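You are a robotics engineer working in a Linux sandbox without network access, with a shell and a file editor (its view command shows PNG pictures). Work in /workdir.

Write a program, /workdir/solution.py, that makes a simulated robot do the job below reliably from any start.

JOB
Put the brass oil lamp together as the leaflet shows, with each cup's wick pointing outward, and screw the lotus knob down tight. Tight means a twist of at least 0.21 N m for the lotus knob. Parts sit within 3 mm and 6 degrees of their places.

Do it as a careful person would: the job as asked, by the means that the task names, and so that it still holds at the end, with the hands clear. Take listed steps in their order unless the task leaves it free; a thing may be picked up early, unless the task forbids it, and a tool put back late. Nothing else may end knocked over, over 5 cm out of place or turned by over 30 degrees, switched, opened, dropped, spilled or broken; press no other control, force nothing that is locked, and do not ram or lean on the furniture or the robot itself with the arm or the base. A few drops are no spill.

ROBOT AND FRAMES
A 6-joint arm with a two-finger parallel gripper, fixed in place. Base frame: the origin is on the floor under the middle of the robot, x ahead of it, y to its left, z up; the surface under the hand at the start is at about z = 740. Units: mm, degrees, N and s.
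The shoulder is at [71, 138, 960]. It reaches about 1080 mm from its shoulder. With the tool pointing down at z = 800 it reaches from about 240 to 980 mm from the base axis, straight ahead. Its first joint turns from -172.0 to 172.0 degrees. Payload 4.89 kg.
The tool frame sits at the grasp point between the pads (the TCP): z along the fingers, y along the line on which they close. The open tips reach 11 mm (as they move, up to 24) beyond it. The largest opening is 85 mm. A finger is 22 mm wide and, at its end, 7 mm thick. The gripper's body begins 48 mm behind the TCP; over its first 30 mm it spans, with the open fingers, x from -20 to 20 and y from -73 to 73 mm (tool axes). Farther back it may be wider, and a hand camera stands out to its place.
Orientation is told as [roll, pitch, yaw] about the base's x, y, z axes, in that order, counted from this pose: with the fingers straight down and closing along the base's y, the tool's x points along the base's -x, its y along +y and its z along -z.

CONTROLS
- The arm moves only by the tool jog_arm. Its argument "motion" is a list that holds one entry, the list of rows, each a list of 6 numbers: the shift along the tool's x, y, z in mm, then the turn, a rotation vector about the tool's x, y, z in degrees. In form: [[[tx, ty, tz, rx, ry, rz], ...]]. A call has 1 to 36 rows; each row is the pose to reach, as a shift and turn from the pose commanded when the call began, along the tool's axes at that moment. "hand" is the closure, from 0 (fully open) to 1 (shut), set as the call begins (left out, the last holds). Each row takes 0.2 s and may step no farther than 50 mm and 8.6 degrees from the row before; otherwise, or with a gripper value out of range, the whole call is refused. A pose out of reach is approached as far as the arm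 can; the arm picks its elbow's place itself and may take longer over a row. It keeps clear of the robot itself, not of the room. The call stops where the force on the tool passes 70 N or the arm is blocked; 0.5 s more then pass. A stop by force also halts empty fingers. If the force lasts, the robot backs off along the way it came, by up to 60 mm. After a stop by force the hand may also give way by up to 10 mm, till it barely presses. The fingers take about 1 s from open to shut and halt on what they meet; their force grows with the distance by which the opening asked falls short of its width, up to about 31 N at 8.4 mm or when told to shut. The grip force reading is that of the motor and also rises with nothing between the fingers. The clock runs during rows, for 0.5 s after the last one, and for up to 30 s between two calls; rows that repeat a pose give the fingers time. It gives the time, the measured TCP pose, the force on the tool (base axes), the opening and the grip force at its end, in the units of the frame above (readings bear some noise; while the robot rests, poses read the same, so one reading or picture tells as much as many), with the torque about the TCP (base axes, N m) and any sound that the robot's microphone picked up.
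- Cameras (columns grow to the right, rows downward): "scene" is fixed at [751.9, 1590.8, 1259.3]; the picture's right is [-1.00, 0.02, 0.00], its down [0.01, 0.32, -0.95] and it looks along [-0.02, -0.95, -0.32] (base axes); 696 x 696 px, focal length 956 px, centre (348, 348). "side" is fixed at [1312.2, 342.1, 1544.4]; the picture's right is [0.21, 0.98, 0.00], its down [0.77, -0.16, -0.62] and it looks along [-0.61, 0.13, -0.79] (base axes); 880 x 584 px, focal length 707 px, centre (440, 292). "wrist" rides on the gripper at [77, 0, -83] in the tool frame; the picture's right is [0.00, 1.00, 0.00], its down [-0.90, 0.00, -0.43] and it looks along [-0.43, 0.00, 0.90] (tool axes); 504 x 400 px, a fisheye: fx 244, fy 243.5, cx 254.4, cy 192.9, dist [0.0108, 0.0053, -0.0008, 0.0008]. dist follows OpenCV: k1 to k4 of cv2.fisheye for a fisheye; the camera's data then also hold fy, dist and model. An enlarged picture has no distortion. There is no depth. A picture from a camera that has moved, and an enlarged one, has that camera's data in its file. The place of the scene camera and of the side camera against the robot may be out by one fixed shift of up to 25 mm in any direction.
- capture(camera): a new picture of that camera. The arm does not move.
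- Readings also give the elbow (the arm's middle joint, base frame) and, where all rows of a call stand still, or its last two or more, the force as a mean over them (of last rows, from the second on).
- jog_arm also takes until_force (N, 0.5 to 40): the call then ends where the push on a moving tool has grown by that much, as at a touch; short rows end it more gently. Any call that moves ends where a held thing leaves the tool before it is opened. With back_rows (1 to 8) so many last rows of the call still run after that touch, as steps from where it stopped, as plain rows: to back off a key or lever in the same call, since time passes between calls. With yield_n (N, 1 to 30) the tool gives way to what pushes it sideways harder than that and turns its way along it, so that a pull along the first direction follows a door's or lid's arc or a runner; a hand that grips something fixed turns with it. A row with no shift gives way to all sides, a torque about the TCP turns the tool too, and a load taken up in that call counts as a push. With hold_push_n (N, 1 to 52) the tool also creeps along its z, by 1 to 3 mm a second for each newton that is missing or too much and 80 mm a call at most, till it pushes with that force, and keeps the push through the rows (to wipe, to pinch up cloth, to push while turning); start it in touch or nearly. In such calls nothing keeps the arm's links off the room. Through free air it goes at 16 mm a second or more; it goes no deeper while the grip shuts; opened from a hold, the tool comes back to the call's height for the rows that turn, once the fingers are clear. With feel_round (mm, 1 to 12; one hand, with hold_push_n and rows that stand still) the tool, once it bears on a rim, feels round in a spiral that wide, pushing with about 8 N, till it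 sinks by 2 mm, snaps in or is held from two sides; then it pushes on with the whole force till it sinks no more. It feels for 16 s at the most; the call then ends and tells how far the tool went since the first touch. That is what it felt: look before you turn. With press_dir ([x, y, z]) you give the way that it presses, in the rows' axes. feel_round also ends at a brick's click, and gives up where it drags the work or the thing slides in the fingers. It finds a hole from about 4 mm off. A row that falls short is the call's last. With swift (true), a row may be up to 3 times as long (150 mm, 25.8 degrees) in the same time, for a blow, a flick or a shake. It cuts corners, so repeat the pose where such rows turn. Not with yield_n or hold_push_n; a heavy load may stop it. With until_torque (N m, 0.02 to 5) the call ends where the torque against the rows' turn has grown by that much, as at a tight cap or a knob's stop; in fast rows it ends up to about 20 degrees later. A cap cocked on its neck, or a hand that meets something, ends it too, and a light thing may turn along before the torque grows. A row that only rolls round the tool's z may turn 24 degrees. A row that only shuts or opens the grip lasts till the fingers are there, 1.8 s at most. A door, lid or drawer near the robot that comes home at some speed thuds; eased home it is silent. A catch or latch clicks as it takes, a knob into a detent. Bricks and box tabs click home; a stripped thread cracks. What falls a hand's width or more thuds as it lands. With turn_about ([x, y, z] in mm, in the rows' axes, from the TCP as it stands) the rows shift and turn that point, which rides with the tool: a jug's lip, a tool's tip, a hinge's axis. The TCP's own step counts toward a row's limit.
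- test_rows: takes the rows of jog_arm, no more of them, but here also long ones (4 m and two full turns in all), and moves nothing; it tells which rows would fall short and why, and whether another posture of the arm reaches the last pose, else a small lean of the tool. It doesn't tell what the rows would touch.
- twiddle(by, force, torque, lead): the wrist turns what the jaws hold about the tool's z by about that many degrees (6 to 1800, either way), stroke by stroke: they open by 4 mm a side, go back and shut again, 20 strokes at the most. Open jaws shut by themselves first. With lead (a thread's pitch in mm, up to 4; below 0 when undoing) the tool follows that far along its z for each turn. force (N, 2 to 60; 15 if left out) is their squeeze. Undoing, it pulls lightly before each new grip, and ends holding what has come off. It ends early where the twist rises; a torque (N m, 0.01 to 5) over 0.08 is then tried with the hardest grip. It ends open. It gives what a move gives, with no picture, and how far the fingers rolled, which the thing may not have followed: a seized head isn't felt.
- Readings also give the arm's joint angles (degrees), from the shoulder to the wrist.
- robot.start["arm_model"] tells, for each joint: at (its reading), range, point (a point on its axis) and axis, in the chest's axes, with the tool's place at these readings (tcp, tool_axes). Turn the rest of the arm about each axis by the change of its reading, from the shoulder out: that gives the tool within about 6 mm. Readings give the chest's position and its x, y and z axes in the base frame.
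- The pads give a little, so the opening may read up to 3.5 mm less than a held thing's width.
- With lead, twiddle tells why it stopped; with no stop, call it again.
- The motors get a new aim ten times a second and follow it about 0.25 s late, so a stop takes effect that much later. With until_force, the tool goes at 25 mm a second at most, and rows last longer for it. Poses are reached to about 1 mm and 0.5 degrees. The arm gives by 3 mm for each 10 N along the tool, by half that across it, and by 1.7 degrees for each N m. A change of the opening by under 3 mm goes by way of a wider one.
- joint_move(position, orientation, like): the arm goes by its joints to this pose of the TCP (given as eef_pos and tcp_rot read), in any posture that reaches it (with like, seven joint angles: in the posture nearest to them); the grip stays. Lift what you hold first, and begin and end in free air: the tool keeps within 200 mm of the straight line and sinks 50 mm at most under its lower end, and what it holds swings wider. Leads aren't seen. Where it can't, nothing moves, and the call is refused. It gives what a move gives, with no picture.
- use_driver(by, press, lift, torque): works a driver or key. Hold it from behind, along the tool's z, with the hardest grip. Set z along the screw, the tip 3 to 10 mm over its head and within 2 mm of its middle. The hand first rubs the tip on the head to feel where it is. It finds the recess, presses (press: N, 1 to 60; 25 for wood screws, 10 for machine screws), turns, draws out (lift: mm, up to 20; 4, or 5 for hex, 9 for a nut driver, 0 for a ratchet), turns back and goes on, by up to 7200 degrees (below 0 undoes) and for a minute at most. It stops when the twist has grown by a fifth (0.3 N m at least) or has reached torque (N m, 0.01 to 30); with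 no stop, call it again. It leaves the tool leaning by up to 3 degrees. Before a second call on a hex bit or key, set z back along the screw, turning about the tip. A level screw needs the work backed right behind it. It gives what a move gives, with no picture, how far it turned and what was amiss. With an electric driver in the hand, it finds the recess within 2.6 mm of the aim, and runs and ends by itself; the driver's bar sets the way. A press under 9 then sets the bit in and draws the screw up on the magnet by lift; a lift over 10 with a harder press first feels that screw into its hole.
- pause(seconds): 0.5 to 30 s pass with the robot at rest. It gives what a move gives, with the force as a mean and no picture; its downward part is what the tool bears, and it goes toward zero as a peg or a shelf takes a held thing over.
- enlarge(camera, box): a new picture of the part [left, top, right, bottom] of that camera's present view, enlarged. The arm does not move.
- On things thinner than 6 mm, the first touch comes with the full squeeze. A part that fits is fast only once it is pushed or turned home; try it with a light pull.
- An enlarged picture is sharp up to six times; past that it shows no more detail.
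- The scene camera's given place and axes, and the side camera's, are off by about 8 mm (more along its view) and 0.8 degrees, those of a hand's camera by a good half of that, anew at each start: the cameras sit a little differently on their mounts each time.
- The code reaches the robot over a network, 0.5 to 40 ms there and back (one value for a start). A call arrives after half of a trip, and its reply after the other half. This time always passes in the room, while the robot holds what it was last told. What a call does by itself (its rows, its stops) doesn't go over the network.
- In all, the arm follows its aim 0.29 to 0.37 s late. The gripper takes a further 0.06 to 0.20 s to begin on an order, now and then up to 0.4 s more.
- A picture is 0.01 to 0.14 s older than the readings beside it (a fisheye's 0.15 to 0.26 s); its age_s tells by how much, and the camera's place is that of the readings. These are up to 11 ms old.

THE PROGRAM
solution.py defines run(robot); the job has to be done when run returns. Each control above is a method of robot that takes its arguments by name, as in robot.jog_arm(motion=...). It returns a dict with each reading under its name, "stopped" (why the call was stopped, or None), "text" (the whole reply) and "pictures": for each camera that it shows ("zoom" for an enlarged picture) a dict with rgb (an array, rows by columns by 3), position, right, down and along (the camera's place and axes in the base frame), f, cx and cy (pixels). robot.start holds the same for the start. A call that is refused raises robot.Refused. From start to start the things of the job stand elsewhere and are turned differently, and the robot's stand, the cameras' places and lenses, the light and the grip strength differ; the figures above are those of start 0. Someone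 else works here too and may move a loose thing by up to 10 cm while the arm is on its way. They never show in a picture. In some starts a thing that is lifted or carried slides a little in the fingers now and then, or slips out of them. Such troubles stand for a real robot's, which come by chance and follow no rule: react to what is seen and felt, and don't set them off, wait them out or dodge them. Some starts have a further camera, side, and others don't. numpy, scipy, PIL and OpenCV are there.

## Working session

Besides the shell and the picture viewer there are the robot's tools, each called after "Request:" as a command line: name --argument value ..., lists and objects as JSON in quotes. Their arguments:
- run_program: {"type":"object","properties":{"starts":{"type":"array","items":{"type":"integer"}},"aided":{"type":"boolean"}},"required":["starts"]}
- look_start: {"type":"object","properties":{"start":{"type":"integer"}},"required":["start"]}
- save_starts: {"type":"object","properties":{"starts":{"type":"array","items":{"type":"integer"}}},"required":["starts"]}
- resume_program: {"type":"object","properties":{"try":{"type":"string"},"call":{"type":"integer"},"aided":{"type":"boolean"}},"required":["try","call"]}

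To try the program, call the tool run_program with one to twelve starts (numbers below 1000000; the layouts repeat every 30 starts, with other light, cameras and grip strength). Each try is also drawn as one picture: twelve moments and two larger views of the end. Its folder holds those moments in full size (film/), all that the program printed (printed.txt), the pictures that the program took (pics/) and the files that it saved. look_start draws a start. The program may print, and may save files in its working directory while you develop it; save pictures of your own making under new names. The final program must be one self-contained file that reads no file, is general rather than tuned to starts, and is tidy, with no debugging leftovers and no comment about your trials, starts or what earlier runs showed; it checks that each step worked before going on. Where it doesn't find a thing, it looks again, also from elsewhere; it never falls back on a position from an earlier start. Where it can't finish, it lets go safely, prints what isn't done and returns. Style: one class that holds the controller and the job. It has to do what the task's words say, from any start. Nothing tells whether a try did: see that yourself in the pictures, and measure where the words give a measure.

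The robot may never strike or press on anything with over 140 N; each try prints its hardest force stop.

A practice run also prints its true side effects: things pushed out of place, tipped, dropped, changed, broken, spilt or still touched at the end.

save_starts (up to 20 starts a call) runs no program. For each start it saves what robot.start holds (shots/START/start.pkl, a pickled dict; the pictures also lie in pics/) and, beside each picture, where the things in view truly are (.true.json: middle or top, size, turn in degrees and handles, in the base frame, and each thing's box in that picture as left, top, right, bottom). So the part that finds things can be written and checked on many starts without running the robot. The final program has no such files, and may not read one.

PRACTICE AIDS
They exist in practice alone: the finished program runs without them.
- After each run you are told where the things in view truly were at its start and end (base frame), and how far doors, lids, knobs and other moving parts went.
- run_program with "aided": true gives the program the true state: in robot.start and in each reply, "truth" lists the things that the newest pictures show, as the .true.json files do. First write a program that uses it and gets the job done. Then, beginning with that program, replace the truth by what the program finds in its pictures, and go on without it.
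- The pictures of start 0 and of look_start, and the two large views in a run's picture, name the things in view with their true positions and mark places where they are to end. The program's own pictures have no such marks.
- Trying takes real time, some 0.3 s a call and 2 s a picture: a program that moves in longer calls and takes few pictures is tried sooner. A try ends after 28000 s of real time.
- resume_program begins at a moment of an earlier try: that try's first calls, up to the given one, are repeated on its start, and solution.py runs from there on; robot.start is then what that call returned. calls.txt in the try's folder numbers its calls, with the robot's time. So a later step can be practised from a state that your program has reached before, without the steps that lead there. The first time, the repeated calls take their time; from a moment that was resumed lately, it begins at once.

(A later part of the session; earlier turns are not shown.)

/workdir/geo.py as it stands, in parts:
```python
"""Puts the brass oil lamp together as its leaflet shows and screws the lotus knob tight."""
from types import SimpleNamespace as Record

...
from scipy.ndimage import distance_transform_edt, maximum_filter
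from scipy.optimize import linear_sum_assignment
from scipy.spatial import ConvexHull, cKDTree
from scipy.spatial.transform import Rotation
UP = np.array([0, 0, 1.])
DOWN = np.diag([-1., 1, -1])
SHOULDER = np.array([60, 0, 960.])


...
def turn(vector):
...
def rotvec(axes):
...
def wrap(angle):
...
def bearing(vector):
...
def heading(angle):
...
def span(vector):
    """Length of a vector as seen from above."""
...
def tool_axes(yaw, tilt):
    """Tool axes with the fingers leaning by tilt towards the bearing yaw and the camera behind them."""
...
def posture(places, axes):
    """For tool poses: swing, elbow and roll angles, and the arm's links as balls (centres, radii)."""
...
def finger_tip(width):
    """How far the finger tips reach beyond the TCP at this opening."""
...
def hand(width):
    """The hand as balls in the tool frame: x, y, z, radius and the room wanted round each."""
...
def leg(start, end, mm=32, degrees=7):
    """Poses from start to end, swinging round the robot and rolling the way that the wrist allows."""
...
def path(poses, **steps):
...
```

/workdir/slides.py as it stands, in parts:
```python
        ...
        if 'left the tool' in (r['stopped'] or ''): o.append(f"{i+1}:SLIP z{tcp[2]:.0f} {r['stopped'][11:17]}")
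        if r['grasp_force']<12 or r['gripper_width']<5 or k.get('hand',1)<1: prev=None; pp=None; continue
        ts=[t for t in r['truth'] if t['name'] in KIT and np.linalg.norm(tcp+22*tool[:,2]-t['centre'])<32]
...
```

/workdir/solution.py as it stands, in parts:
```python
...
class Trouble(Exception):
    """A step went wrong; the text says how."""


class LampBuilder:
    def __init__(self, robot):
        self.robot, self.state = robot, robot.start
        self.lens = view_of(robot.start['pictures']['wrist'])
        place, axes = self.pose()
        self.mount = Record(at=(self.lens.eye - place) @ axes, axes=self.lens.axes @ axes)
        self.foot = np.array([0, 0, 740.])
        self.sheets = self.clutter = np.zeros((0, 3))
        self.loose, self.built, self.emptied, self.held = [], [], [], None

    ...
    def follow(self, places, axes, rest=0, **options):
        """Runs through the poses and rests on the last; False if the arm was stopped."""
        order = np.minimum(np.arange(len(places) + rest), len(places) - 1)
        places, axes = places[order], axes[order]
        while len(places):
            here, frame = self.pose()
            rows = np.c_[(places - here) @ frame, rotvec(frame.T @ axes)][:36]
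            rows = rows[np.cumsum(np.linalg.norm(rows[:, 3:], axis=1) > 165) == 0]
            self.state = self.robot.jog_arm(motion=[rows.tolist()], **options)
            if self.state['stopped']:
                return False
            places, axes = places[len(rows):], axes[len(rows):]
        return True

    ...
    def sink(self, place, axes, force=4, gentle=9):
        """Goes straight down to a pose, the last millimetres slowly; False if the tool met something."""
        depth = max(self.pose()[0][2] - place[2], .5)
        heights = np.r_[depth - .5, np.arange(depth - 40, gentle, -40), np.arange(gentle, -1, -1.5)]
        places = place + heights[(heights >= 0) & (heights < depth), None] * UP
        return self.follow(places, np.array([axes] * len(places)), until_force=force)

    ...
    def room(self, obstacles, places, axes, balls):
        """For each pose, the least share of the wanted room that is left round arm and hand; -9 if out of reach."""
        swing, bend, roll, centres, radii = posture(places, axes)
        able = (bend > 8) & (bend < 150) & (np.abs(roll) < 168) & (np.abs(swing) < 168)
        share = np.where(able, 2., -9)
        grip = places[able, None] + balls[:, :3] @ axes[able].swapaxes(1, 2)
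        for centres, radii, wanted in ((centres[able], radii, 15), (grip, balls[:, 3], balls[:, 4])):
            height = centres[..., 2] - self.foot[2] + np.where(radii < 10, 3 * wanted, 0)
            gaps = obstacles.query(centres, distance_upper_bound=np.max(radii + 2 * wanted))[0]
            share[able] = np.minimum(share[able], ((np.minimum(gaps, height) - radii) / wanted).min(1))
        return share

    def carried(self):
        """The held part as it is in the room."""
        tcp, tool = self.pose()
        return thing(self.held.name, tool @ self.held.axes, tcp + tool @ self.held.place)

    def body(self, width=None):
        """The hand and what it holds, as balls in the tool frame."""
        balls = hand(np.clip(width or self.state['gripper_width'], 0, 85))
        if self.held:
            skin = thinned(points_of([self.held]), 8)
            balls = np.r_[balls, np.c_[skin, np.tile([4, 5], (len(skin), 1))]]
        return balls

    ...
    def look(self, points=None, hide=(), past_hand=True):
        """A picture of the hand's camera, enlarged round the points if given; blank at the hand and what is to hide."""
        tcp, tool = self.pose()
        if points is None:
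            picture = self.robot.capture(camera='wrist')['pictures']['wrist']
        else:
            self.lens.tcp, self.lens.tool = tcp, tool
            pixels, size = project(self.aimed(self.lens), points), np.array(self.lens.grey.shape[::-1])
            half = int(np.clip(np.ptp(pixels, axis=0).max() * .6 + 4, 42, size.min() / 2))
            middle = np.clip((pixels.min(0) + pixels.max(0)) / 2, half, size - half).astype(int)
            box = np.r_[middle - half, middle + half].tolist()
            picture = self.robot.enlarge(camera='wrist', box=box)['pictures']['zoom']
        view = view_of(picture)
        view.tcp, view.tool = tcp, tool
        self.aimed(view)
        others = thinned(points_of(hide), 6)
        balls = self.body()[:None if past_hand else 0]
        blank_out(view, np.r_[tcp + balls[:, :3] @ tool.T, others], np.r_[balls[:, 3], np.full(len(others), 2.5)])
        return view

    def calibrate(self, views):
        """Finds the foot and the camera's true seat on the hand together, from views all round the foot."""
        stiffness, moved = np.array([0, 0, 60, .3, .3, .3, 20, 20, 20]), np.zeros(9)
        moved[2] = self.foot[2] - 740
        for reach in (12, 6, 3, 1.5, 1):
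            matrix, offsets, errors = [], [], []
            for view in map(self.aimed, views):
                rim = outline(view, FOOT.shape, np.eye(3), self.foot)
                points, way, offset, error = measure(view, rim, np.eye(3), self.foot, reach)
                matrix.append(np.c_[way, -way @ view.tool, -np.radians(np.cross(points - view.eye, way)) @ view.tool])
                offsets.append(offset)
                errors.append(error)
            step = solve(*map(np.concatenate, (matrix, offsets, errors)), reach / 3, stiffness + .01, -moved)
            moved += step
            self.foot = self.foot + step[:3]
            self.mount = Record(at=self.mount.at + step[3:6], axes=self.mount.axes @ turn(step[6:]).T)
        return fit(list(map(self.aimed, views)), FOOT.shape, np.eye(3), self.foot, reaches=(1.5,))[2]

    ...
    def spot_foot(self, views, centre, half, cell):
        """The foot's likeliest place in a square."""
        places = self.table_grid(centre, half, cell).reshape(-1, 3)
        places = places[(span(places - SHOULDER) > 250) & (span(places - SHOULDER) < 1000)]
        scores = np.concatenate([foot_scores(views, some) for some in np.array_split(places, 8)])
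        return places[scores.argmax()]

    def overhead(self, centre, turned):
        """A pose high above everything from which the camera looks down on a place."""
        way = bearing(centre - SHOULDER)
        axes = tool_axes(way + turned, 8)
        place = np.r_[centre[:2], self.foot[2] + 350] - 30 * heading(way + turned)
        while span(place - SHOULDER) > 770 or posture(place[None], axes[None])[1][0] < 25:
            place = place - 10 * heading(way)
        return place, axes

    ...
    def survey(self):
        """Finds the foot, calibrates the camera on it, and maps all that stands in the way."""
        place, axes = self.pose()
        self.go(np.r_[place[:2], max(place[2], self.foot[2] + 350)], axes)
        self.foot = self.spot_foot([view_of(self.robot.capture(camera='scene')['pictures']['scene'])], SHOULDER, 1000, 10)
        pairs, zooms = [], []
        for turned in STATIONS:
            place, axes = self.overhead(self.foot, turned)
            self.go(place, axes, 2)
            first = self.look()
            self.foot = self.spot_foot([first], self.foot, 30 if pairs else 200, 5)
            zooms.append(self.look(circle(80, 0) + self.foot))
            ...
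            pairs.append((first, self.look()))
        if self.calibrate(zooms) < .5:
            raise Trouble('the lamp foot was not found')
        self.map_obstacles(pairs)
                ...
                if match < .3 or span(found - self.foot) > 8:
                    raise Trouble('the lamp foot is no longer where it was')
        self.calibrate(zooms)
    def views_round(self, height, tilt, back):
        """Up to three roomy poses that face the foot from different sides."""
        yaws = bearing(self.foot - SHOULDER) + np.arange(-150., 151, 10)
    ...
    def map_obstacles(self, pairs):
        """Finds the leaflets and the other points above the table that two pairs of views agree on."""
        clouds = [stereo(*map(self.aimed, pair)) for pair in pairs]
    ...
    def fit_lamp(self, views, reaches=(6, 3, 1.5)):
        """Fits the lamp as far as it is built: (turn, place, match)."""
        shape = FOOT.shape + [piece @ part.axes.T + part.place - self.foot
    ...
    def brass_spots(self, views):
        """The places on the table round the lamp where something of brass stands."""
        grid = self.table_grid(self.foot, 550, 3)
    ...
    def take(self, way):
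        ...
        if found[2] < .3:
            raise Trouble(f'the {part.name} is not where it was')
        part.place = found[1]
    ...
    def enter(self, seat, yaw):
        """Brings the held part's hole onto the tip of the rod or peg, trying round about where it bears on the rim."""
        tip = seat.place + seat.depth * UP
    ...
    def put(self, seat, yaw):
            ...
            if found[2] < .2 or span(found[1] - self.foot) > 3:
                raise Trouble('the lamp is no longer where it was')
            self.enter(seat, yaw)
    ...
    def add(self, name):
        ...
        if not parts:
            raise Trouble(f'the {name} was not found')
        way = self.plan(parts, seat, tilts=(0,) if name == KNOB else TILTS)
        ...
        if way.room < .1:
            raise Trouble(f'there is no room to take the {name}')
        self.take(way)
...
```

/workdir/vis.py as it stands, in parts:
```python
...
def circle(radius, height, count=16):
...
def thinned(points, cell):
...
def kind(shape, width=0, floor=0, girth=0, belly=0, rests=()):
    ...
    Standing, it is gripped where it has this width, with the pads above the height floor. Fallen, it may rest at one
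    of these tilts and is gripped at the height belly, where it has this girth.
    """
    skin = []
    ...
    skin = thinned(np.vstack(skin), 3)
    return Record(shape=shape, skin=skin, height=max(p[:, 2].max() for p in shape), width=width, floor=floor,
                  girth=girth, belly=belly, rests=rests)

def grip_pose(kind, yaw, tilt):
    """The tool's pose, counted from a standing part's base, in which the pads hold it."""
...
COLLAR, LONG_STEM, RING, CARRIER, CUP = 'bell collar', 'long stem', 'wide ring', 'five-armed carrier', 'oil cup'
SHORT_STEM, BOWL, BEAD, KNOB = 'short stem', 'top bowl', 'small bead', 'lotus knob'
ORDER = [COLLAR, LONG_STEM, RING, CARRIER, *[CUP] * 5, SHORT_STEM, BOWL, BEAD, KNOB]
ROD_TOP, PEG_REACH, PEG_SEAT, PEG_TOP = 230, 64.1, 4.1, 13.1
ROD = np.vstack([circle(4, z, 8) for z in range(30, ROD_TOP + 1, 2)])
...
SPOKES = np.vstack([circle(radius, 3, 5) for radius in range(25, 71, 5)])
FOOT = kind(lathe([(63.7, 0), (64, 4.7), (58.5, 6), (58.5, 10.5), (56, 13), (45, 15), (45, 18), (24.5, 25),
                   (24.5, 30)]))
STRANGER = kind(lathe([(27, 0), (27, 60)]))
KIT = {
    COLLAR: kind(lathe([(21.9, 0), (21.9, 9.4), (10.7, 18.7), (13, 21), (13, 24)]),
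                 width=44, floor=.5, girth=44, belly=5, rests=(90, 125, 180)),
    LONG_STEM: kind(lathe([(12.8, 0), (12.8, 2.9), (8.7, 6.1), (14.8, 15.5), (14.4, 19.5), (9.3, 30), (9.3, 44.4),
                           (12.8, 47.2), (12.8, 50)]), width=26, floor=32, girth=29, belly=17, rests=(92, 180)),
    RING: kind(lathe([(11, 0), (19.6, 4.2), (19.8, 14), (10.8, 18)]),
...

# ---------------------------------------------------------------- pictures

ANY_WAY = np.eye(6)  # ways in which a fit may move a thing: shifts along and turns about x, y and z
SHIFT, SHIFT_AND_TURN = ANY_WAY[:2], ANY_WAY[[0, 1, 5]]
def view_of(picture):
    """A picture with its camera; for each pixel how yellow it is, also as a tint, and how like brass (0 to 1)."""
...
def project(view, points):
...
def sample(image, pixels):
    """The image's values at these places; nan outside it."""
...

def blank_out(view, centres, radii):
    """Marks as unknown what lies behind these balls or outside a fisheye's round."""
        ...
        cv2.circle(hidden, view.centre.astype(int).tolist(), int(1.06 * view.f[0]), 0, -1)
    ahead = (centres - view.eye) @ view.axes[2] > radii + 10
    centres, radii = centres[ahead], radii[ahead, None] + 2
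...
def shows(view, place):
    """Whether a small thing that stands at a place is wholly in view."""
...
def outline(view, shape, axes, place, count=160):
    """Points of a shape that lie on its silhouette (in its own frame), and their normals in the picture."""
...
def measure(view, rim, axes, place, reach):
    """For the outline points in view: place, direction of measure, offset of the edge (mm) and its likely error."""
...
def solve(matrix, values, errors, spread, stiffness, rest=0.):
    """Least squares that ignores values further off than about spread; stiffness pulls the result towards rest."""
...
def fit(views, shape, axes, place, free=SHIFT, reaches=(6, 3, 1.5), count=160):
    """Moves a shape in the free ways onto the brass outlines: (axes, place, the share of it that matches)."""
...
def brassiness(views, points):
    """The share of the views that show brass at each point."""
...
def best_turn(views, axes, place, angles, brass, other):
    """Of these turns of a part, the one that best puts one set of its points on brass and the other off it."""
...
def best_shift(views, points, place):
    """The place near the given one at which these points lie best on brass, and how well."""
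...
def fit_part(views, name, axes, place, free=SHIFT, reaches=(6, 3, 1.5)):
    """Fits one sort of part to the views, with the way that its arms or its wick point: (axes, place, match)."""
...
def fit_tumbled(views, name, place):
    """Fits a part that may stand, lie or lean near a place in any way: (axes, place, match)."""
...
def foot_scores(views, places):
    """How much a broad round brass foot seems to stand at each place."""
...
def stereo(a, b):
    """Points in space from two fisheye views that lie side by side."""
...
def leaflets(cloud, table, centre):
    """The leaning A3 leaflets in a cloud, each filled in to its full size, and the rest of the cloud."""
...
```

```bash
cd /workdir && cat > job.py <<'E'


# ---------------------------------------------------------------- the job

STATIONS = ((0, 150), (1, 125), (1, 55), (0, 90), (0, 30), (0, -30), (0, -90), (-1, -55), (-1, -125), (0, -150))
TILTS = (0, 6, -6, 12, -12, 20, -20, 28, -28, 36, 42, 48)
LEANS = np.arange(-62., 47, 6)
YAWS = np.arange(0., 360, 6)
NOTHING = np.zeros((0, 3))
ROOMY = .7  # share of the wanted room that is good enough
TORQUE, PITCH = .26, 1.25


def thing(name, axes, place):
    """A part, or with no name something else of brass, and where its base is."""
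    return Record(name=name, axes=axes, place=place, skin=(KIT[name] if name else STRANGER).skin)


def points_of(things):
    return np.vstack([NOTHING, *(each.skin @ each.axes.T + each.place for each in things)])


def without(things, *some):
    return [each for each in things if not any(each is other for other in some)]


def upright(part):
    return part.axes[2, 2] > .99


class Trouble(Exception):
    """A step went wrong; the text says how."""


class LampBuilder:
    def __init__(self, robot):
        self.robot, self.state = robot, robot.start
        self.lens = view_of(robot.start['pictures']['wrist'])
        place, axes = self.pose()
        self.mount = Record(at=(self.lens.eye - place) @ axes, axes=self.lens.axes @ axes)
        self.foot = np.array([0, 0, 740.])
        self.sheets = self.cloud = self.clutter = NOTHING
        self.loose, self.built, self.emptied, self.held = [], [], [], None
        self.level = None  # the height from which the hand came down to a part or a seat
        self.surveyed = self.tight = False
        self.troubles = Counter()

    def doubt(self, text):
        """Stops for a fresh look at everything, unless this doubt has had one already."""
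        if not self.troubles[len(self.built), text]:
            raise Trouble(text)

    # ------------------------------------------------------------ moving

    def pose(self):
        turned = Rotation.from_euler('xyz', self.state['tcp_rot'], degrees=True).as_matrix()
        return np.array(self.state['eef_pos'], float), turned @ DOWN

    def order(self, control, **arguments):
        """Runs one of the robot's controls and sees that the held part is still there."""
        self.state = control(**arguments)
        if self.held and self.state['gripper_width'] < self.held.width - 7:
            name, self.held = self.held.name, None
            raise Trouble(f'the {name} slipped out of the fingers')

    def follow(self, places, axes, rest=0, **options):
        """Runs through the poses and rests on the last; False if the arm was stopped."""
        rows = np.minimum(np.arange(len(places) + rest), len(places) - 1)
        places, axes = places[rows], axes[rows]
        while len(places):
            here, frame = self.pose()
            rows = np.c_[(places - here) @ frame, rotvec(frame.T @ axes)][:36]
            rows = rows[np.cumsum(np.linalg.norm(rows[:, 3:], axis=1) > 165) == 0]
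            self.order(self.robot.jog_arm, motion=[rows.tolist()], **options)
            if self.state['stopped']:
                return False
            places, axes = places[len(rows):], axes[len(rows):]
        return True

    def go(self, place, axes, rest=0, **options):
        if not self.follow(*leg(self.pose(), (place, axes)), rest, **options):
            self.order(self.robot.pause, seconds=.5)
            raise Trouble('the arm was stopped on its way')

    def sink(self, place, axes, force=4, gentle=9):
        """Goes straight down to a pose, the last millimetres slowly; False if the tool met something."""
        depth = max(self.pose()[0][2] - place[2], .5)
        heights = np.r_[depth - .5, np.arange(depth - 40, gentle, -40), np.arange(gentle, -1, -1.5)]
        places = place + heights[(heights >= 0) & (heights < depth), None] * UP
        return self.follow(places, np.array([axes] * len(places)), until_force=force)

    def rise(self, height):
        place, axes = self.pose()
        self.go(place + height * UP, axes)

    def withdraw(self):
        """Goes back up the way that the hand came down."""
        if self.level:
            self.rise(self.level - self.pose()[0][2])
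        self.level = None

    def orbit(self, pose, centre, first, last, **options):
        """Turns the hand about the plumb line through centre, from one angle to another, counted from a pose."""
        turns = turn(np.linspace(first, last, 2 + int(abs(last - first) / 5))[1:, None] * UP)
        return self.follow(centre + turns @ (pose[0] - centre), turns @ pose[1], 1, **options)

    def fingers(self, width):
        self.go(*self.pose(), hand=1 - np.clip(width, 0, 85) / 85)

    def release(self):
        self.held = None
        self.fingers(self.state['gripper_width'] + 11)

    def lamp(self):
        return [Record(skin=FOOT.skin, axes=np.eye(3), place=self.foot), *self.built]

    def obstacles(self, *but, seat=None, finished=False):
        """Points on all that stands about, but for some parts and for what lies right under a seat."""
        points = np.vstack([self.sheets, self.clutter, points_of(without(self.loose + self.lamp(), *but))])
        if seat:
            points = points[(span(points - seat.place) > 45) | (points[:, 2] > seat.place[2] + 2)]
        return cKDTree(np.vstack([points, ROD + self.foot, CROWN + self.foot if finished else NOTHING]))

    def room(self, obstacles, places, axes, balls, spare=8):
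        """For each pose, the least share of the wanted room that is left round arm and hand; -9 if out of reach."""
        swing, bend, roll, centres, radii = posture(places, axes)
        able = (bend > spare) & (bend < 158 - spare) & (np.maximum(np.abs(roll), np.abs(swing)) < 176 - spare)
        share = np.where(able, 2., -9)
        grip = places[able, None] + balls[:, :3] @ axes[able].swapaxes(1, 2)
        for centres, radii, wanted in ((centres[able], radii, 15), (grip, balls[:, 3], balls[:, 4])):
            height = centres[..., 2] - self.foot[2] - radii
            gaps = obstacles.query(centres, distance_upper_bound=np.max(radii + 2 * wanted))[0] - radii
            shares = np.minimum(gaps / wanted, np.where(radii < 10, height + 2, height / wanted))
            share[able] = np.minimum(share[able], shares.min(1))
        return share

    def carried(self):
        """The held part as it is in the room."""
        tcp, tool = self.pose()
        return thing(self.held.name, tool @ self.held.axes, tcp + tool @ self.held.place)

    def body(self, width=None):
        """The hand and what it holds, as balls in the tool frame."""
        balls = hand(np.clip(width or self.state['gripper_width'], 0, 85))
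        if self.held:
            skin = thinned(points_of([self.held]), 8)
            balls = np.r_[balls, np.c_[skin, np.tile([4, 5], (len(skin), 1))]]
        return balls

    def travel(self, place, axes, width=None):
        """Goes to a pose by the shortest way that leaves room, and opens the fingers to a width if one is given."""
        obstacles, balls = self.obstacles(), self.body(width) * [1, 1, 1, 1, 3]
        ends, frames = map(np.array, zip(self.pose(), (place, axes)))
        at_ends = self.room(obstacles, ends, frames, balls, 0).clip(-1)

        def margin(route, **steps):
            places, frames = path(route, **steps)
            away = np.linalg.norm(places[:, None] - ends, axis=2)
            need = np.minimum(at_ends + away / 20, at_ends.clip(0) + away / 200).min(1).clip(None, 1)
            room = self.room(obstacles, places, frames, balls, 0)
            return (room - need).min() + 2 * min(0, room.min() - min(0, *at_ends))

        best, best_margin = None, -.8
        for i, route in enumerate(routes(self.pose(), (place, axes))):
            if margin(route, mm=60, degrees=16) > best_margin and (found := margin(route, mm=12, degrees=3)) > best_margin:
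                best, best_margin = route, found
            if best_margin > -.1 - i / 2000:
                break
        if not best:
            raise Trouble('the arm has no free way')
        for pose in best[1:]:
            self.go(*pose, rest=2 * (pose is best[-1]), **({'hand': 1 - width / 85} if width else {}))

    # ------------------------------------------------------------ looking

    def aimed(self, view):
        view.eye, view.axes = view.tcp + view.tool @ self.mount.at, self.mount.axes @ view.tool.T
        return view

    def look(self, points=None, hide=(), past_hand=True):
        """A picture of the hand's camera, enlarged round the points if given; blank at the hand and what is to hide."""
        tcp, tool = self.pose()
        if points is None:
            picture = self.robot.capture(camera='wrist')['pictures']['wrist']
        else:
            self.lens.tcp, self.lens.tool = tcp, tool
            pixels, size = project(self.aimed(self.lens), points), np.array(self.lens.grey.shape[::-1])
            half = int(np.clip(np.ptp(pixels, axis=0).max() * .6 + 4, 42, size.min() / 2))
            middle = np.clip((pixels.min(0) + pixels.max(0)) / 2, half, size - half).astype(int)
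            box = np.r_[middle - half, middle + half].tolist()
            picture = self.robot.enlarge(camera='wrist', box=box)['pictures']['zoom']
        view = view_of(picture)
        view.tcp, view.tool = tcp, tool
        balls = self.body()[:None if past_hand else 0]
        blank_out(self.aimed(view), tcp + balls[:, :3] @ tool.T, balls[:, 3])
        blank_out(view, thinned(points_of(hide), 6))
        return view

    def overhead(self, centre, turned, tilt=8, back=30, height=350):
        """A pose high above everything from which the camera looks down on a place."""
        way = bearing(centre - SHOULDER)
        axes = tool_axes(way + turned, tilt)
        place = np.r_[centre[:2], self.foot[2] + height] - back * heading(way + turned)
        while posture(place[None], axes[None])[1][0] < 38:
            place = place - 10 * heading(way)
        return place, axes

    def station(self, side, turned, wider=0):
        """One of the poses, over the foot and to both sides of it, from which the table is searched."""
        centre = SHOULDER + turn(side * (17 + 5 * wider) * UP) @ (self.foot - SHOULDER)
        return self.overhead(centre, turned, 8 + 7 * wider, 30 + 50 * wider)

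    def inspect(self, place, hide=()):
        """Close views of what is at a place, from up to four directions that differ as much as may be."""
        axes = tool_axes(*np.array([(yaw, tilt) for yaw in YAWS[::3] for tilt in (-20, 0, 20, 36)]).T)
        places, obstacles, views = place + 15 * UP - 120 * axes[:, :, 2], self.obstacles(), []
        eyes = places + axes @ self.mount.at
        share = np.linspace(.25, 1, 30)[:, None, None]
        sight = obstacles.query(eyes * share + (place + 15 * UP) * (1 - share))[0] / (10 + 30 * share[..., 0])
        merit = (self.room(obstacles, places, axes, self.body()) > 1.5) * (60 + 140 * sight[3:].min(0).clip(0, 1))
        chosen = []
        while len(chosen) < 4 and merit.max() > 40:
            chosen.append(np.argmax(merit - eyes[:, 2] / 100))
            merit = np.minimum(merit, np.linalg.norm(eyes - eyes[chosen[-1]], axis=1))
        for i in sorted(chosen, key=posture(places, axes)[2].__getitem__):
            self.travel(places[i], axes[i])
            views.append(self.look(np.r_[circle(50, 0), circle(50, 40)] + place, hide))
        return views

    def table_grid(self, centre, half, cell):
        x, y = np.mgrid[-half:half + 1:cell, -half:half + 1:cell]
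        return np.dstack([centre[0] + x, centre[1] + y, np.full(x.shape, self.foot[2])])

    def spot_foot(self, views, centre, half, cell):
        """The foot's likeliest place in a square."""
        places = self.table_grid(centre, half, cell).reshape(-1, 3)
        places = places[(span(places - SHOULDER) > 250) & (span(places - SHOULDER) < 1000)]
        scores = np.concatenate([foot_scores(views, some) for some in np.array_split(places, 8)])
        return places[scores.argmax()]

    def calibrate(self, views):
        """Finds the foot and the camera's true seat on the hand together, from views all round the foot."""
        stiffness, moved = np.array([0, 0, 60, .3, .3, .3, 20, 20, 20]), np.zeros(9)
        moved[2] = self.foot[2] - TABLE
        for reach in (12, 6, 3, 1.5, 1):
            matrix, offsets, errors = [], [], []
            for view in map(self.aimed, views):
                rim = outline(view, FOOT.shape, np.eye(3), self.foot)
                points, way, offset, error = measure(view, rim, np.eye(3), self.foot, reach)
                matrix.append(np.c_[way, -way @ view.tool, -np.radians(np.cross(points - view.eye, way)) @ view.tool])
                offsets.append(offset)
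                errors.append(error)
            step = solve(*map(np.concatenate, (matrix, offsets, errors)), reach / 3, stiffness + .01, -moved)
            moved += step
            self.foot = self.foot + step[:3]
            self.mount = Record(at=self.mount.at + step[3:6], axes=self.mount.axes @ turn(step[6:]).T)
        return fit(list(map(self.aimed, views)), FOOT.shape, np.eye(3), self.foot, reaches=(1.5,))[2]

    def survey(self):
        """Finds the foot, calibrates the camera on it, and maps all that stands in the way."""
        self.rise(max(self.foot[2] + 350 - self.pose()[0][2], 0))
        scene = view_of(self.robot.capture(camera='scene')['pictures']['scene'])
        pairs, zooms, fresh = [], [], (self.mount, np.array([0, 0, TABLE]))
        self.foot = self.spot_foot([scene], SHOULDER, 1000, 10)
        for side, turned in STATIONS:
            place, axes = self.station(side, turned)
            self.go(place, axes, 2)
            first = self.look()
            if not side:
                self.foot = self.spot_foot([first], self.foot, 30 if pairs else 200, 5)
                zooms.append(self.look(circle(80, 0) + self.foot))
            self.go(place - 45 * axes[:, 1] - 15 * UP, axes, 2)
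            pairs.append((first, self.look()))
        if self.calibrate(zooms) < .5:
            self.mount, self.foot = fresh
            raise Trouble('the lamp foot was not found')
        self.map_obstacles(pairs)
        for height, tilt, back in ((ROD_TOP + 30, 36, 15), (115, 36, 80), (105, 0, 100)):
            for place, axes in self.views_round(height, tilt, back):
                self.travel(place, axes)
                zooms.append(self.look(circle(66, 0) + self.foot))
                _, found, match = fit(zooms[-1:], FOOT.shape, np.eye(3), self.foot, ANY_WAY[:3])
                if match < .3 or span(found - self.foot) > 8:
                    self.doubt('the lamp foot is no longer where it was')
        self.calibrate(zooms)
        self.surveyed = True

    def views_round(self, height, tilt, back):
        """Up to three roomy poses that face the foot from different sides."""
        yaws = bearing(self.foot - SHOULDER) + np.arange(-150., 151, 10)
        places, axes = self.foot + height * UP - back * heading(yaws), tool_axes(yaws, tilt)
        roomy = np.flatnonzero(self.room(self.obstacles(), places, axes, self.body()) > 1.5)
        if not len(roomy):
            return []
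        chosen = np.unique(roomy[np.abs(roomy[:, None] - np.linspace(3, 27, 3 if tilt else 2)).argmin(0)])
        here = posture(*(np.array([x]) for x in self.pose()))[2][0]
        return [(places[i], axes[i]) for i in (chosen if here > 0 else chosen[::-1])]

    def map_obstacles(self, pairs):
        """Finds the leaflets and the other points above the table that two pairs of views agree on."""
        clouds = [stereo(*map(self.aimed, pair)) for pair in pairs]
        clouds = [thinned(c[(c[:, 2] > self.foot[2] + 15) & (span(c - self.foot) < 800)], 3) for c in clouds]
        cloud = np.vstack(clouds)
        cloud = cloud[sum(cKDTree(c).query(cloud, distance_upper_bound=8)[0] < 8 for c in clouds) >= 2]
        cloud = thinned(cloud[cKDTree(cloud).query_ball_point(cloud, 12, return_length=True) >= 10], 5)
        self.sheets, self.cloud = leaflets(cloud, self.foot[2], self.foot)
        self.set_clutter()

    def set_clutter(self):
        """Takes the points that belong to no part as solid down to the table.

        Bare steel hardly shows in the pictures, so what stands high, well apart from the kit, counts as higher still.
        """
        table, kit = self.foot[2], points_of(self.lamp() + [part for part in self.loose if part.name])
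        self.cloud = self.cloud[cKDTree(np.r_[kit, ROD + self.foot]).query(self.cloud)[0] > 22]
        high = self.cloud[(self.cloud[:, 2] > table + 35) & (span(self.cloud - self.foot) > 260)]
        high = high[cKDTree(high).query_ball_point(high, 30, return_length=True) >= 25]
        kit = np.array([self.foot, *(part.place for part in self.loose if part.name and upright(part))])
        high = thinned(high[cKDTree(kit[:, :2]).query(high[:, :2])[0] > 130] * [1, 1, 0] + (table + 230) * UP, 8)
        cloud = np.vstack([np.r_[self.cloud, high] - drop * UP for drop in range(0, 300, 8)])
        self.clutter = thinned(cloud[cloud[:, 2] > table + 5], 6)

    # ------------------------------------------------------------ reading the lamp

    def wanted(self):
        """The names of the parts that are still to be built in, in their order."""
        names = list(ORDER)
        for part in self.built:
            names.remove(part.name)
        return names

    def cups(self):
        return [part for part in self.built if part.name == CUP]

    def rod_seat(self, name):
        height = FOOT.height + sum(KIT[other].height for other in ORDER[:ORDER.index(name)] if other != CUP)
        return Record(place=self.foot + height * UP, depth=ROD_TOP - height, folds=5,
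                      yaw=bearing(self.foot - SHOULDER) + 36 if name == CARRIER else None)

    def peg_seats(self):
        carrier = self.built[ORDER.index(CARRIER)]
        return [Record(place=carrier.place + PEG_REACH * heading(yaw) + PEG_SEAT * UP, depth=PEG_TOP - PEG_SEAT,
                       folds=1, yaw=yaw) for yaw in bearing(carrier.axes[:, 0]) + np.arange(0, 360, 72)]

    def next_seat(self, name):
        """Where a part goes; for a cup, the farthest free peg."""
        if name != CUP:
            return self.rod_seat(name)
        free = [seat for seat in self.peg_seats() if all(span(seat.place - cup.place) > 30 for cup in self.cups())]
        return max(free, key=lambda seat: span(seat.place - SHOULDER))

    def fit_lamp(self, views, free=SHIFT, reaches=(6, 3, 1.5)):
        """Fits the lamp as far as it is built: (turn, place, match)."""
        shape = FOOT.shape + [piece @ part.axes.T + part.place - self.foot
                              for part in self.built for piece in KIT[part.name].shape]
        return fit(views, shape, np.eye(3), self.foot, free, reaches, 300)

    def move_lamp(self, axes, place):
        for part in self.built:
            part.axes, part.place = axes @ part.axes, place + axes @ (part.place - self.foot)
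        self.foot = place

    def track_foot(self, views, reaches=(6, 3, 1.5)):
        """Follows the foot by a few millimetres; False if it isn't there."""
        _, place, match = fit(views, FOOT.shape, np.eye(3), self.foot, SHIFT, reaches)
        if match > .2:
            self.move_lamp(np.eye(3), place)
        return match > .2

    def check_rod(self):
        """Looks whether the next part is on the rod: then brass hides the steel there."""
        self.travel(*self.overhead(self.foot, 60))
        view = self.look(np.r_[circle(70, 0), circle(10, ROD_TOP)] + self.foot)
        if not self.track_foot([view]):
            self.doubt('the lamp is no longer where it was')
        for name in [name for name in self.wanted() if name != CUP][:1]:
            seat = self.rod_seat(name)
            line = seat.place + np.linspace(.45, .85, 9)[:, None] * min(KIT[name].height, seat.depth) * UP
            rod, foot = (np.nanmedian(sample(view.tint, project(view, points)))
                         for points in (line + 3.5 * heading(bearing(view.eye - seat.place)), circle(50, 14) + self.foot))
            if rod > .85 * foot:
                self.built.append(thing(name, np.eye(3), seat.place))

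    def check_pegs(self):
        """Looks from plumb above how the carrier is turned and which pegs bear cups."""
        if CARRIER in self.wanted():
            return
        self.travel(*self.overhead(self.foot, 150, tilt=-6, back=-68, height=310))
        view = self.look(circle(92, 150) + self.foot)
        if not self.track_foot([view]):
            self.doubt('the lamp is no longer where it was')
        self.built, carrier = without(self.built, *self.cups()), self.built[ORDER.index(CARRIER)]
        carrier.axes = best_turn([view], carrier.axes, carrier.place, np.arange(-36., 36), SPOKES, SPOKES @ turn(36 * UP))
        for seat in self.peg_seats():
            axes, place, match = fit([view], KIT[CUP].shape[:-1], turn(seat.yaw * UP), seat.place)
            if match > .2 and brassiness([view], place + circle(15, 24)).mean() > .6:
                self.built.append(thing(CUP, axes, seat.place))
        self.move_lamp(self.fit_lamp([view], SHIFT_AND_TURN)[0], self.foot)

    # ------------------------------------------------------------ taking stock

    def take_stock(self, wider):
        """Finds the lamp as it stands, and the brass things round it, and names them from enlarged views."""
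        stations, above, zooms = [self.station(*station, wider) for station in STATIONS], [], []
        for pose in stations:
            self.travel(*pose)
            above.append(self.look())
        if not self.track_foot(above):
            self.move_lamp(np.eye(3), self.spot_foot(above, self.foot, 130, 5))
            if not self.track_foot(above, (12, 6, 3, 1.5)):
                raise Trouble('the lamp foot was not found')
        if self.loose:
            self.check_rod()
            self.check_pegs()
        for view in above:
            blank_out(view, np.r_[thinned(points_of(self.lamp()), 6), self.sheets])
        places = self.brass_spots(above)
        for i in (8, 7, 2, 1, 0, 3, 5, 9, 6, 4):
            fresh = []
            for place in places:
                if shows(above[i], place) and sum(shows(view, place) for view in zooms) < 3 \
                        and not any(shows(view, place) for view in fresh) and span(place - above[i].eye) < 430:
                    if not fresh:
                        self.travel(*stations[i])
                    fresh.append(self.look(circle(80, 10) + place, self.lamp()))
            zooms += fresh
        before, self.loose = self.loose, self.name_parts(places, zooms)
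        self.set_clutter()
        self.examine_changes(before)

    def brass_spots(self, views):
        """The places on the table round the lamp where something of brass stands."""
        grid = self.table_grid(self.foot, 550, 3)
        brass = cv2.morphologyEx(brassiness(views, grid + 10 * UP), cv2.MORPH_CLOSE, np.ones((5, 5)))
        solid = cv2.GaussianBlur(brass, (0, 0), 1) > .7
        depth = cv2.GaussianBlur(distance_transform_edt(solid) * 3, (0, 0), 1.2)
        peaks = (depth == maximum_filter(depth, 9)) & (depth > 4) & (span(grid - self.foot) > 70)
        return list(grid[peaks][np.argsort(-depth[peaks])])

    def name_parts(self, places, zooms):
        """Names the things that stand at these places so that they best make up what is still to be built in."""
        wanted, fits, things = Counter(self.wanted()), [], []
        for place in places:
            views = [view for view in zooms if shows(view, place)]
            for name in wanted if views else ():
                guess = place if name == CARRIER else best_shift(views, KIT[name].skin, place)[0]
                fits.append((name, *fit_part(views, name, np.eye(3), guess, reaches=(9, 4, 2, 1.5))))
        strangers = [(None, np.eye(3), place, 1) for place in places]
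        for name, axes, place, match in sorted(fits, key=lambda found: -found[3]) + strangers:
            if match > .42 and (wanted[name] > 0 or not name) and cKDTree(points_of(things)).query(place + 5 * UP)[0] > 15:
                things.append(thing(name, axes, place))
                wanted[name] -= 1
        return things

    def missing(self):
        return list(Counter(self.wanted()) - Counter(part.name for part in self.loose))

    def examine_changes(self, before):
        """Looks closely at the things that have moved, and at the others as long as a part is missing."""
        def known(each):
            return any(old.name == each.name and upright(old) and span(old.place - each.place) < (4 if old.name else 15)
                       for old in before)

        new = [each for each in self.loose if before and not known(each)]
        for each in new:
            each.name = None
        old = [each for each in without(self.loose, *new) if not each.name]
        for things in (new, old):
            for each in sorted(things, key=lambda each: span(each.place - self.foot)):
                if self.missing() and cKDTree(points_of(p for p in self.loose if p.name)).query(each.place + 5 * UP)[0] > 12:
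                    self.examine(each)

    def examine(self, stranger):
        """Looks closely whether a thing is one of the missing parts, standing or fallen."""
        views = self.inspect(stranger.place, self.lamp() + [part for part in self.loose if part.name])
        name, axes, place, match = max(((name, *fit_tumbled(views, name, stranger.place)) for name in self.missing()),
                                       key=lambda found: found[3])
        if match > .38:
            part = thing(name, axes, place)
            if upright(part):
                part.axes = turn(bearing(axes[:, 0]) * UP)
            body = cKDTree(points_of([part]))
            self.loose = [each for each in self.loose if each.name or body.query(each.place + 5 * UP)[0] > 15] + [part]
            self.loose = without(self.loose, stranger)

    # ------------------------------------------------------------ choosing a grip

    def grip_room(self, obstacles, kind, place, tilt, lift, spread=14):
        """For each of the yaws, the room round the robot while it comes down by lift to grip a part at a place."""
        offsets, axes = grip_pose(kind, YAWS, tilt)
        room, balls = np.full(len(YAWS), 1.), hand(min(kind.width + spread, 85))
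        for height in np.linspace(0, lift, 3 + int(lift / 45)):
            if (fair := room > -2).any():
                room[fair] = np.minimum(room[fair], self.room(obstacles, place + offsets[fair] + height * UP,
                                                              axes[fair], balls))
        return room

    def plan(self, parts, seat=None, tilts=TILTS, gone=None, finished=False):
        """The roomiest way to take one of these standing parts and, if a seat is given, to set it there."""
        kind, best, seat_room = KIT[parts[0].name], Record(score=-np.inf), -9
        takes = [self.obstacles(part, gone, finished=finished) for part in parts]
        puts = self.obstacles(parts[0], seat=seat)
        turned = YAWS - YAWS[:, None]
        effort = (np.abs(wrap(YAWS + 90 - bearing(self.pose()[1][:, 1])))[:, None] + np.abs(wrap(turned))) / 30000
        for tilt in tilts:
            if best.score > .9 - abs(tilt) / 200:
                break
            put = self.grip_room(puts, kind, seat.place, tilt, seat.depth + 25, 9) if seat else np.ones(len(YAWS))
            seat_room = max(seat_room, put.max())
            for part, obstacles in zip(parts, takes):
                lift = 35 if part.place[2] > self.foot[2] + 100 else kind.height - kind.floor + 45
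                take, yaw = self.grip_room(obstacles, kind, part.place, tilt, lift), bearing(part.axes[:, 0])
                askew = (90 - np.abs(np.abs(wrap(YAWS - yaw)) - 90)) * (part.name == CUP)
                room = np.minimum(np.where(askew < 37, take, -9)[:, None], put)
                if seat and seat.yaw is not None:
                    room[np.abs(wrap((yaw + turned - seat.yaw) * seat.folds)) > 3 * seat.folds] = -9
                score = room - effort - abs(tilt) / 200 - askew[:, None] / 400
                i, j = np.unravel_index(score.argmax(), score.shape)
                if score[i, j] > best.score:
                    end = yaw + turned[i, j]
                    if seat and seat.yaw is not None:
                        end -= wrap((end - seat.yaw) * seat.folds) / seat.folds
                    offset, axes = grip_pose(kind, YAWS[i], tilt)
                    best = Record(score=score[i, j], room=room[i, j], part=part, offset=offset, axes=axes, lift=lift,
                                  width=kind.width, opening=min(kind.width + 14, 85), end=turn(end * UP))
        best.seat_room = seat_room
        return best

    def plan_righting(self, part):
        """The best way to pinch a fallen part and to stand it up, or to lay it where and how that can be done."""
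        kind, axis, obstacles = KIT[part.name], part.axes[:, 2], self.obstacles(part)
        tilt, best = np.degrees(np.arccos(np.clip(axis[2], -1, 1))), Record(score=-np.inf, room=-9)
        ways = [bearing(axis)] if tilt < 170 else bearing(part.axes[:, 0]) + YAWS[::30 if part.name == CUP else 5]
        for way, side in product(ways, (1, -1)):
            axes = tool_axes(way + 90 - 90 * side, LEANS)
            tips = kind.belly * axis + 7 * axes[:, :, 2]
            tips[:, 2] = np.maximum(tips[:, 2], self.foot[2] + 1.5 - part.place[2] + 11 * np.abs(axes[:, 2, 0]))
            offsets = tips - finger_tip(kind.girth) * axes[:, :, 2]
            across = 2 * np.abs((kind.skin @ part.axes.T - kind.belly * axis) @ axes[0, :, 1]).max()
            opening = min((kind.girth if part.name == CARRIER else across) + 14, 85)
            room = np.min([self.room(obstacles, part.place + offsets + height * UP, axes, hand(width))
                           for height, width in ((0, kind.girth), (0, opening), (25, opening), (60, opening))], 0)
            righted = side * (LEANS - LEANS[:, None])
            left = np.abs(tilt - righted)
            steady = (left < .8 * kind.steady) | (np.abs(left[..., None] - kind.rests).min(2) < 15)
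            score = np.where(steady & (room[:, None] > .1), room[:, None].clip(None, 1) - left / 100, -np.inf) \
                - (np.abs(LEANS) + np.abs(LEANS[:, None])) / 1000
            i, j = np.unravel_index(score.argmax(), score.shape)
            if score[i, j] > best.score:
                best = Record(score=score[i, j], room=room[i], part=part, offset=offsets[i], axes=axes[i], lift=60,
                              width=kind.girth, opening=opening, end=turn(righted[i, j] * heading(way - 90)) @ part.axes)
        return best

    def knob_tilts(self):
        """The least lean with which the hand reaches the knob on the rod all through a stroke."""
        seat, ahead = self.rod_seat(KNOB), np.abs(wrap(YAWS - bearing(self.foot - SHOULDER))) < 50
        obstacles = self.obstacles(*(part for part in self.built if part.name == KNOB), seat=seat)
        return [max((0, 12, 20, 28, 36, 48), key=lambda tilt: min(
            self.grip_room(obstacles, KIT[KNOB], seat.place, tilt, 40)[ahead].min(), ROOMY))]

    # ------------------------------------------------------------ handling parts

    def approach(self, way):
        self.travel(way.part.place + way.offset + way.lift * UP, way.axes, way.opening)
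        self.level = self.pose()[0][2]

    def grip(self, way):
        """Comes down from above a part and shuts the fingers on it."""
        if not self.sink(way.part.place + way.offset, way.axes, gentle=3):
            raise Trouble(f'the fingers met something on the way to the {way.part.name}')
        self.fingers(0)
        if not way.width - 5 < self.state['gripper_width'] < max(way.opening - 9, way.width + 4):
            raise Trouble(f'the fingers did not close on the {way.part.name}')

    def take(self, way):
        """Looks once more where a loose part is, grips it and lifts it."""
        part = way.part
        self.approach(way)
        view = self.look(points_of([part]), without(self.loose + self.lamp(), part))
        axes, place, match = fit_part([view], part.name, part.axes, part.place)
        if match < .25:
            self.doubt(f'the {part.name} is not where it was')
        else:
            part.place = place
            if upright(part) and way.axes[2, 2] < -.96 and np.linalg.norm(rotvec(axes @ part.axes.T)) < 10:
                part.axes = axes
        self.grip(way)
        tcp, tool = self.pose()
        self.held = thing(part.name, tool.T @ part.axes, (part.place - tcp) @ tool * [1, 0, 1])
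        self.held.width = min(way.width, self.state['gripper_width'])
        self.loose = without(self.loose, part)
        self.emptied.append(part.place)
        self.withdraw()

    def check_grip(self):
        """Looks how far the held part has slid down in the fingers."""
        held, shape = self.held, KIT[self.held.name].shape
        view = self.look(points_of([self.carried()]), past_hand=False)
        view.eye, view.axes, down = self.mount.at, self.mount.axes, -view.tool[2]
        lever = held.place - [0, 0, finger_tip(held.width) - 6]
        ways = np.array([[*down, 0, 0, 0], [*np.radians(np.cross([0, 1, 0], lever)), 0, 1, 0]])
        _, place, match = max((fit([view], shape, held.axes, held.place + slid * down, ways, (4, 2, 1.5))
                               for slid in (0, 4, 8)), key=lambda found: found[2])
        if match > max(.35, fit([view], shape, held.axes, held.place, ways[:0], (1.5,))[2] + .1):
            held.place = held.place + down * ((place - held.place) @ down)

    def holding(self, place, axes):
        """The tool's pose that holds the part at a place and with these axes."""
        tool = axes @ self.held.axes.T
        return place - tool @ self.held.place, tool

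    def enter(self, seat, axes):
        """Brings the held part's hole onto the tip of the rod or peg, trying round about where it bears on the rim."""
        tip, name = seat.place + seat.depth * UP, self.held.name
        for attempt, aside in enumerate(np.r_[np.zeros((2, 3)), circle(1.6, 0, 6), circle(3.2, 0, 10)]):
            if attempt:
                self.rise(12)
            if attempt % 6 == 1:
                self.check_grip()
            for gap in (9, 6, 3.5):
                self.sink(*self.holding(tip + aside + gap * UP, axes), gentle=0)
                if span(self.carried().place - tip - aside) < .9:
                    break
            self.sink(*self.holding(tip + aside - 6 * UP, axes), gentle=15)
            if self.carried().place[2] < tip[2] - (1.3 if name == KNOB else 3):
                return
        raise Trouble(f'the {name} does not slip on')

    def put(self, seat, axes):
        """Lowers the held part onto the rod, a peg or the table, and lets go; the knob gets its first turns."""
        name = self.held.name
        self.travel(*self.holding(seat.place + (max(seat.depth, 10) + 25) * UP, axes))
        self.level = self.pose()[0][2]
        if seat.depth:
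            _, place, match = self.fit_lamp([self.look(points_of(self.lamp()), self.loose)])
            if match < .2 or span(place - self.foot) > 3:
                self.doubt('the lamp is no longer where it was')
            self.enter(seat, axes)
        if seat.depth and name == KNOB:
            self.held = None
            self.screw(720)
        else:
            if self.carried().place[2] > seat.place[2] + 12:
                self.sink(*self.holding(seat.place + 8 * UP, axes), force=12, gentle=0)
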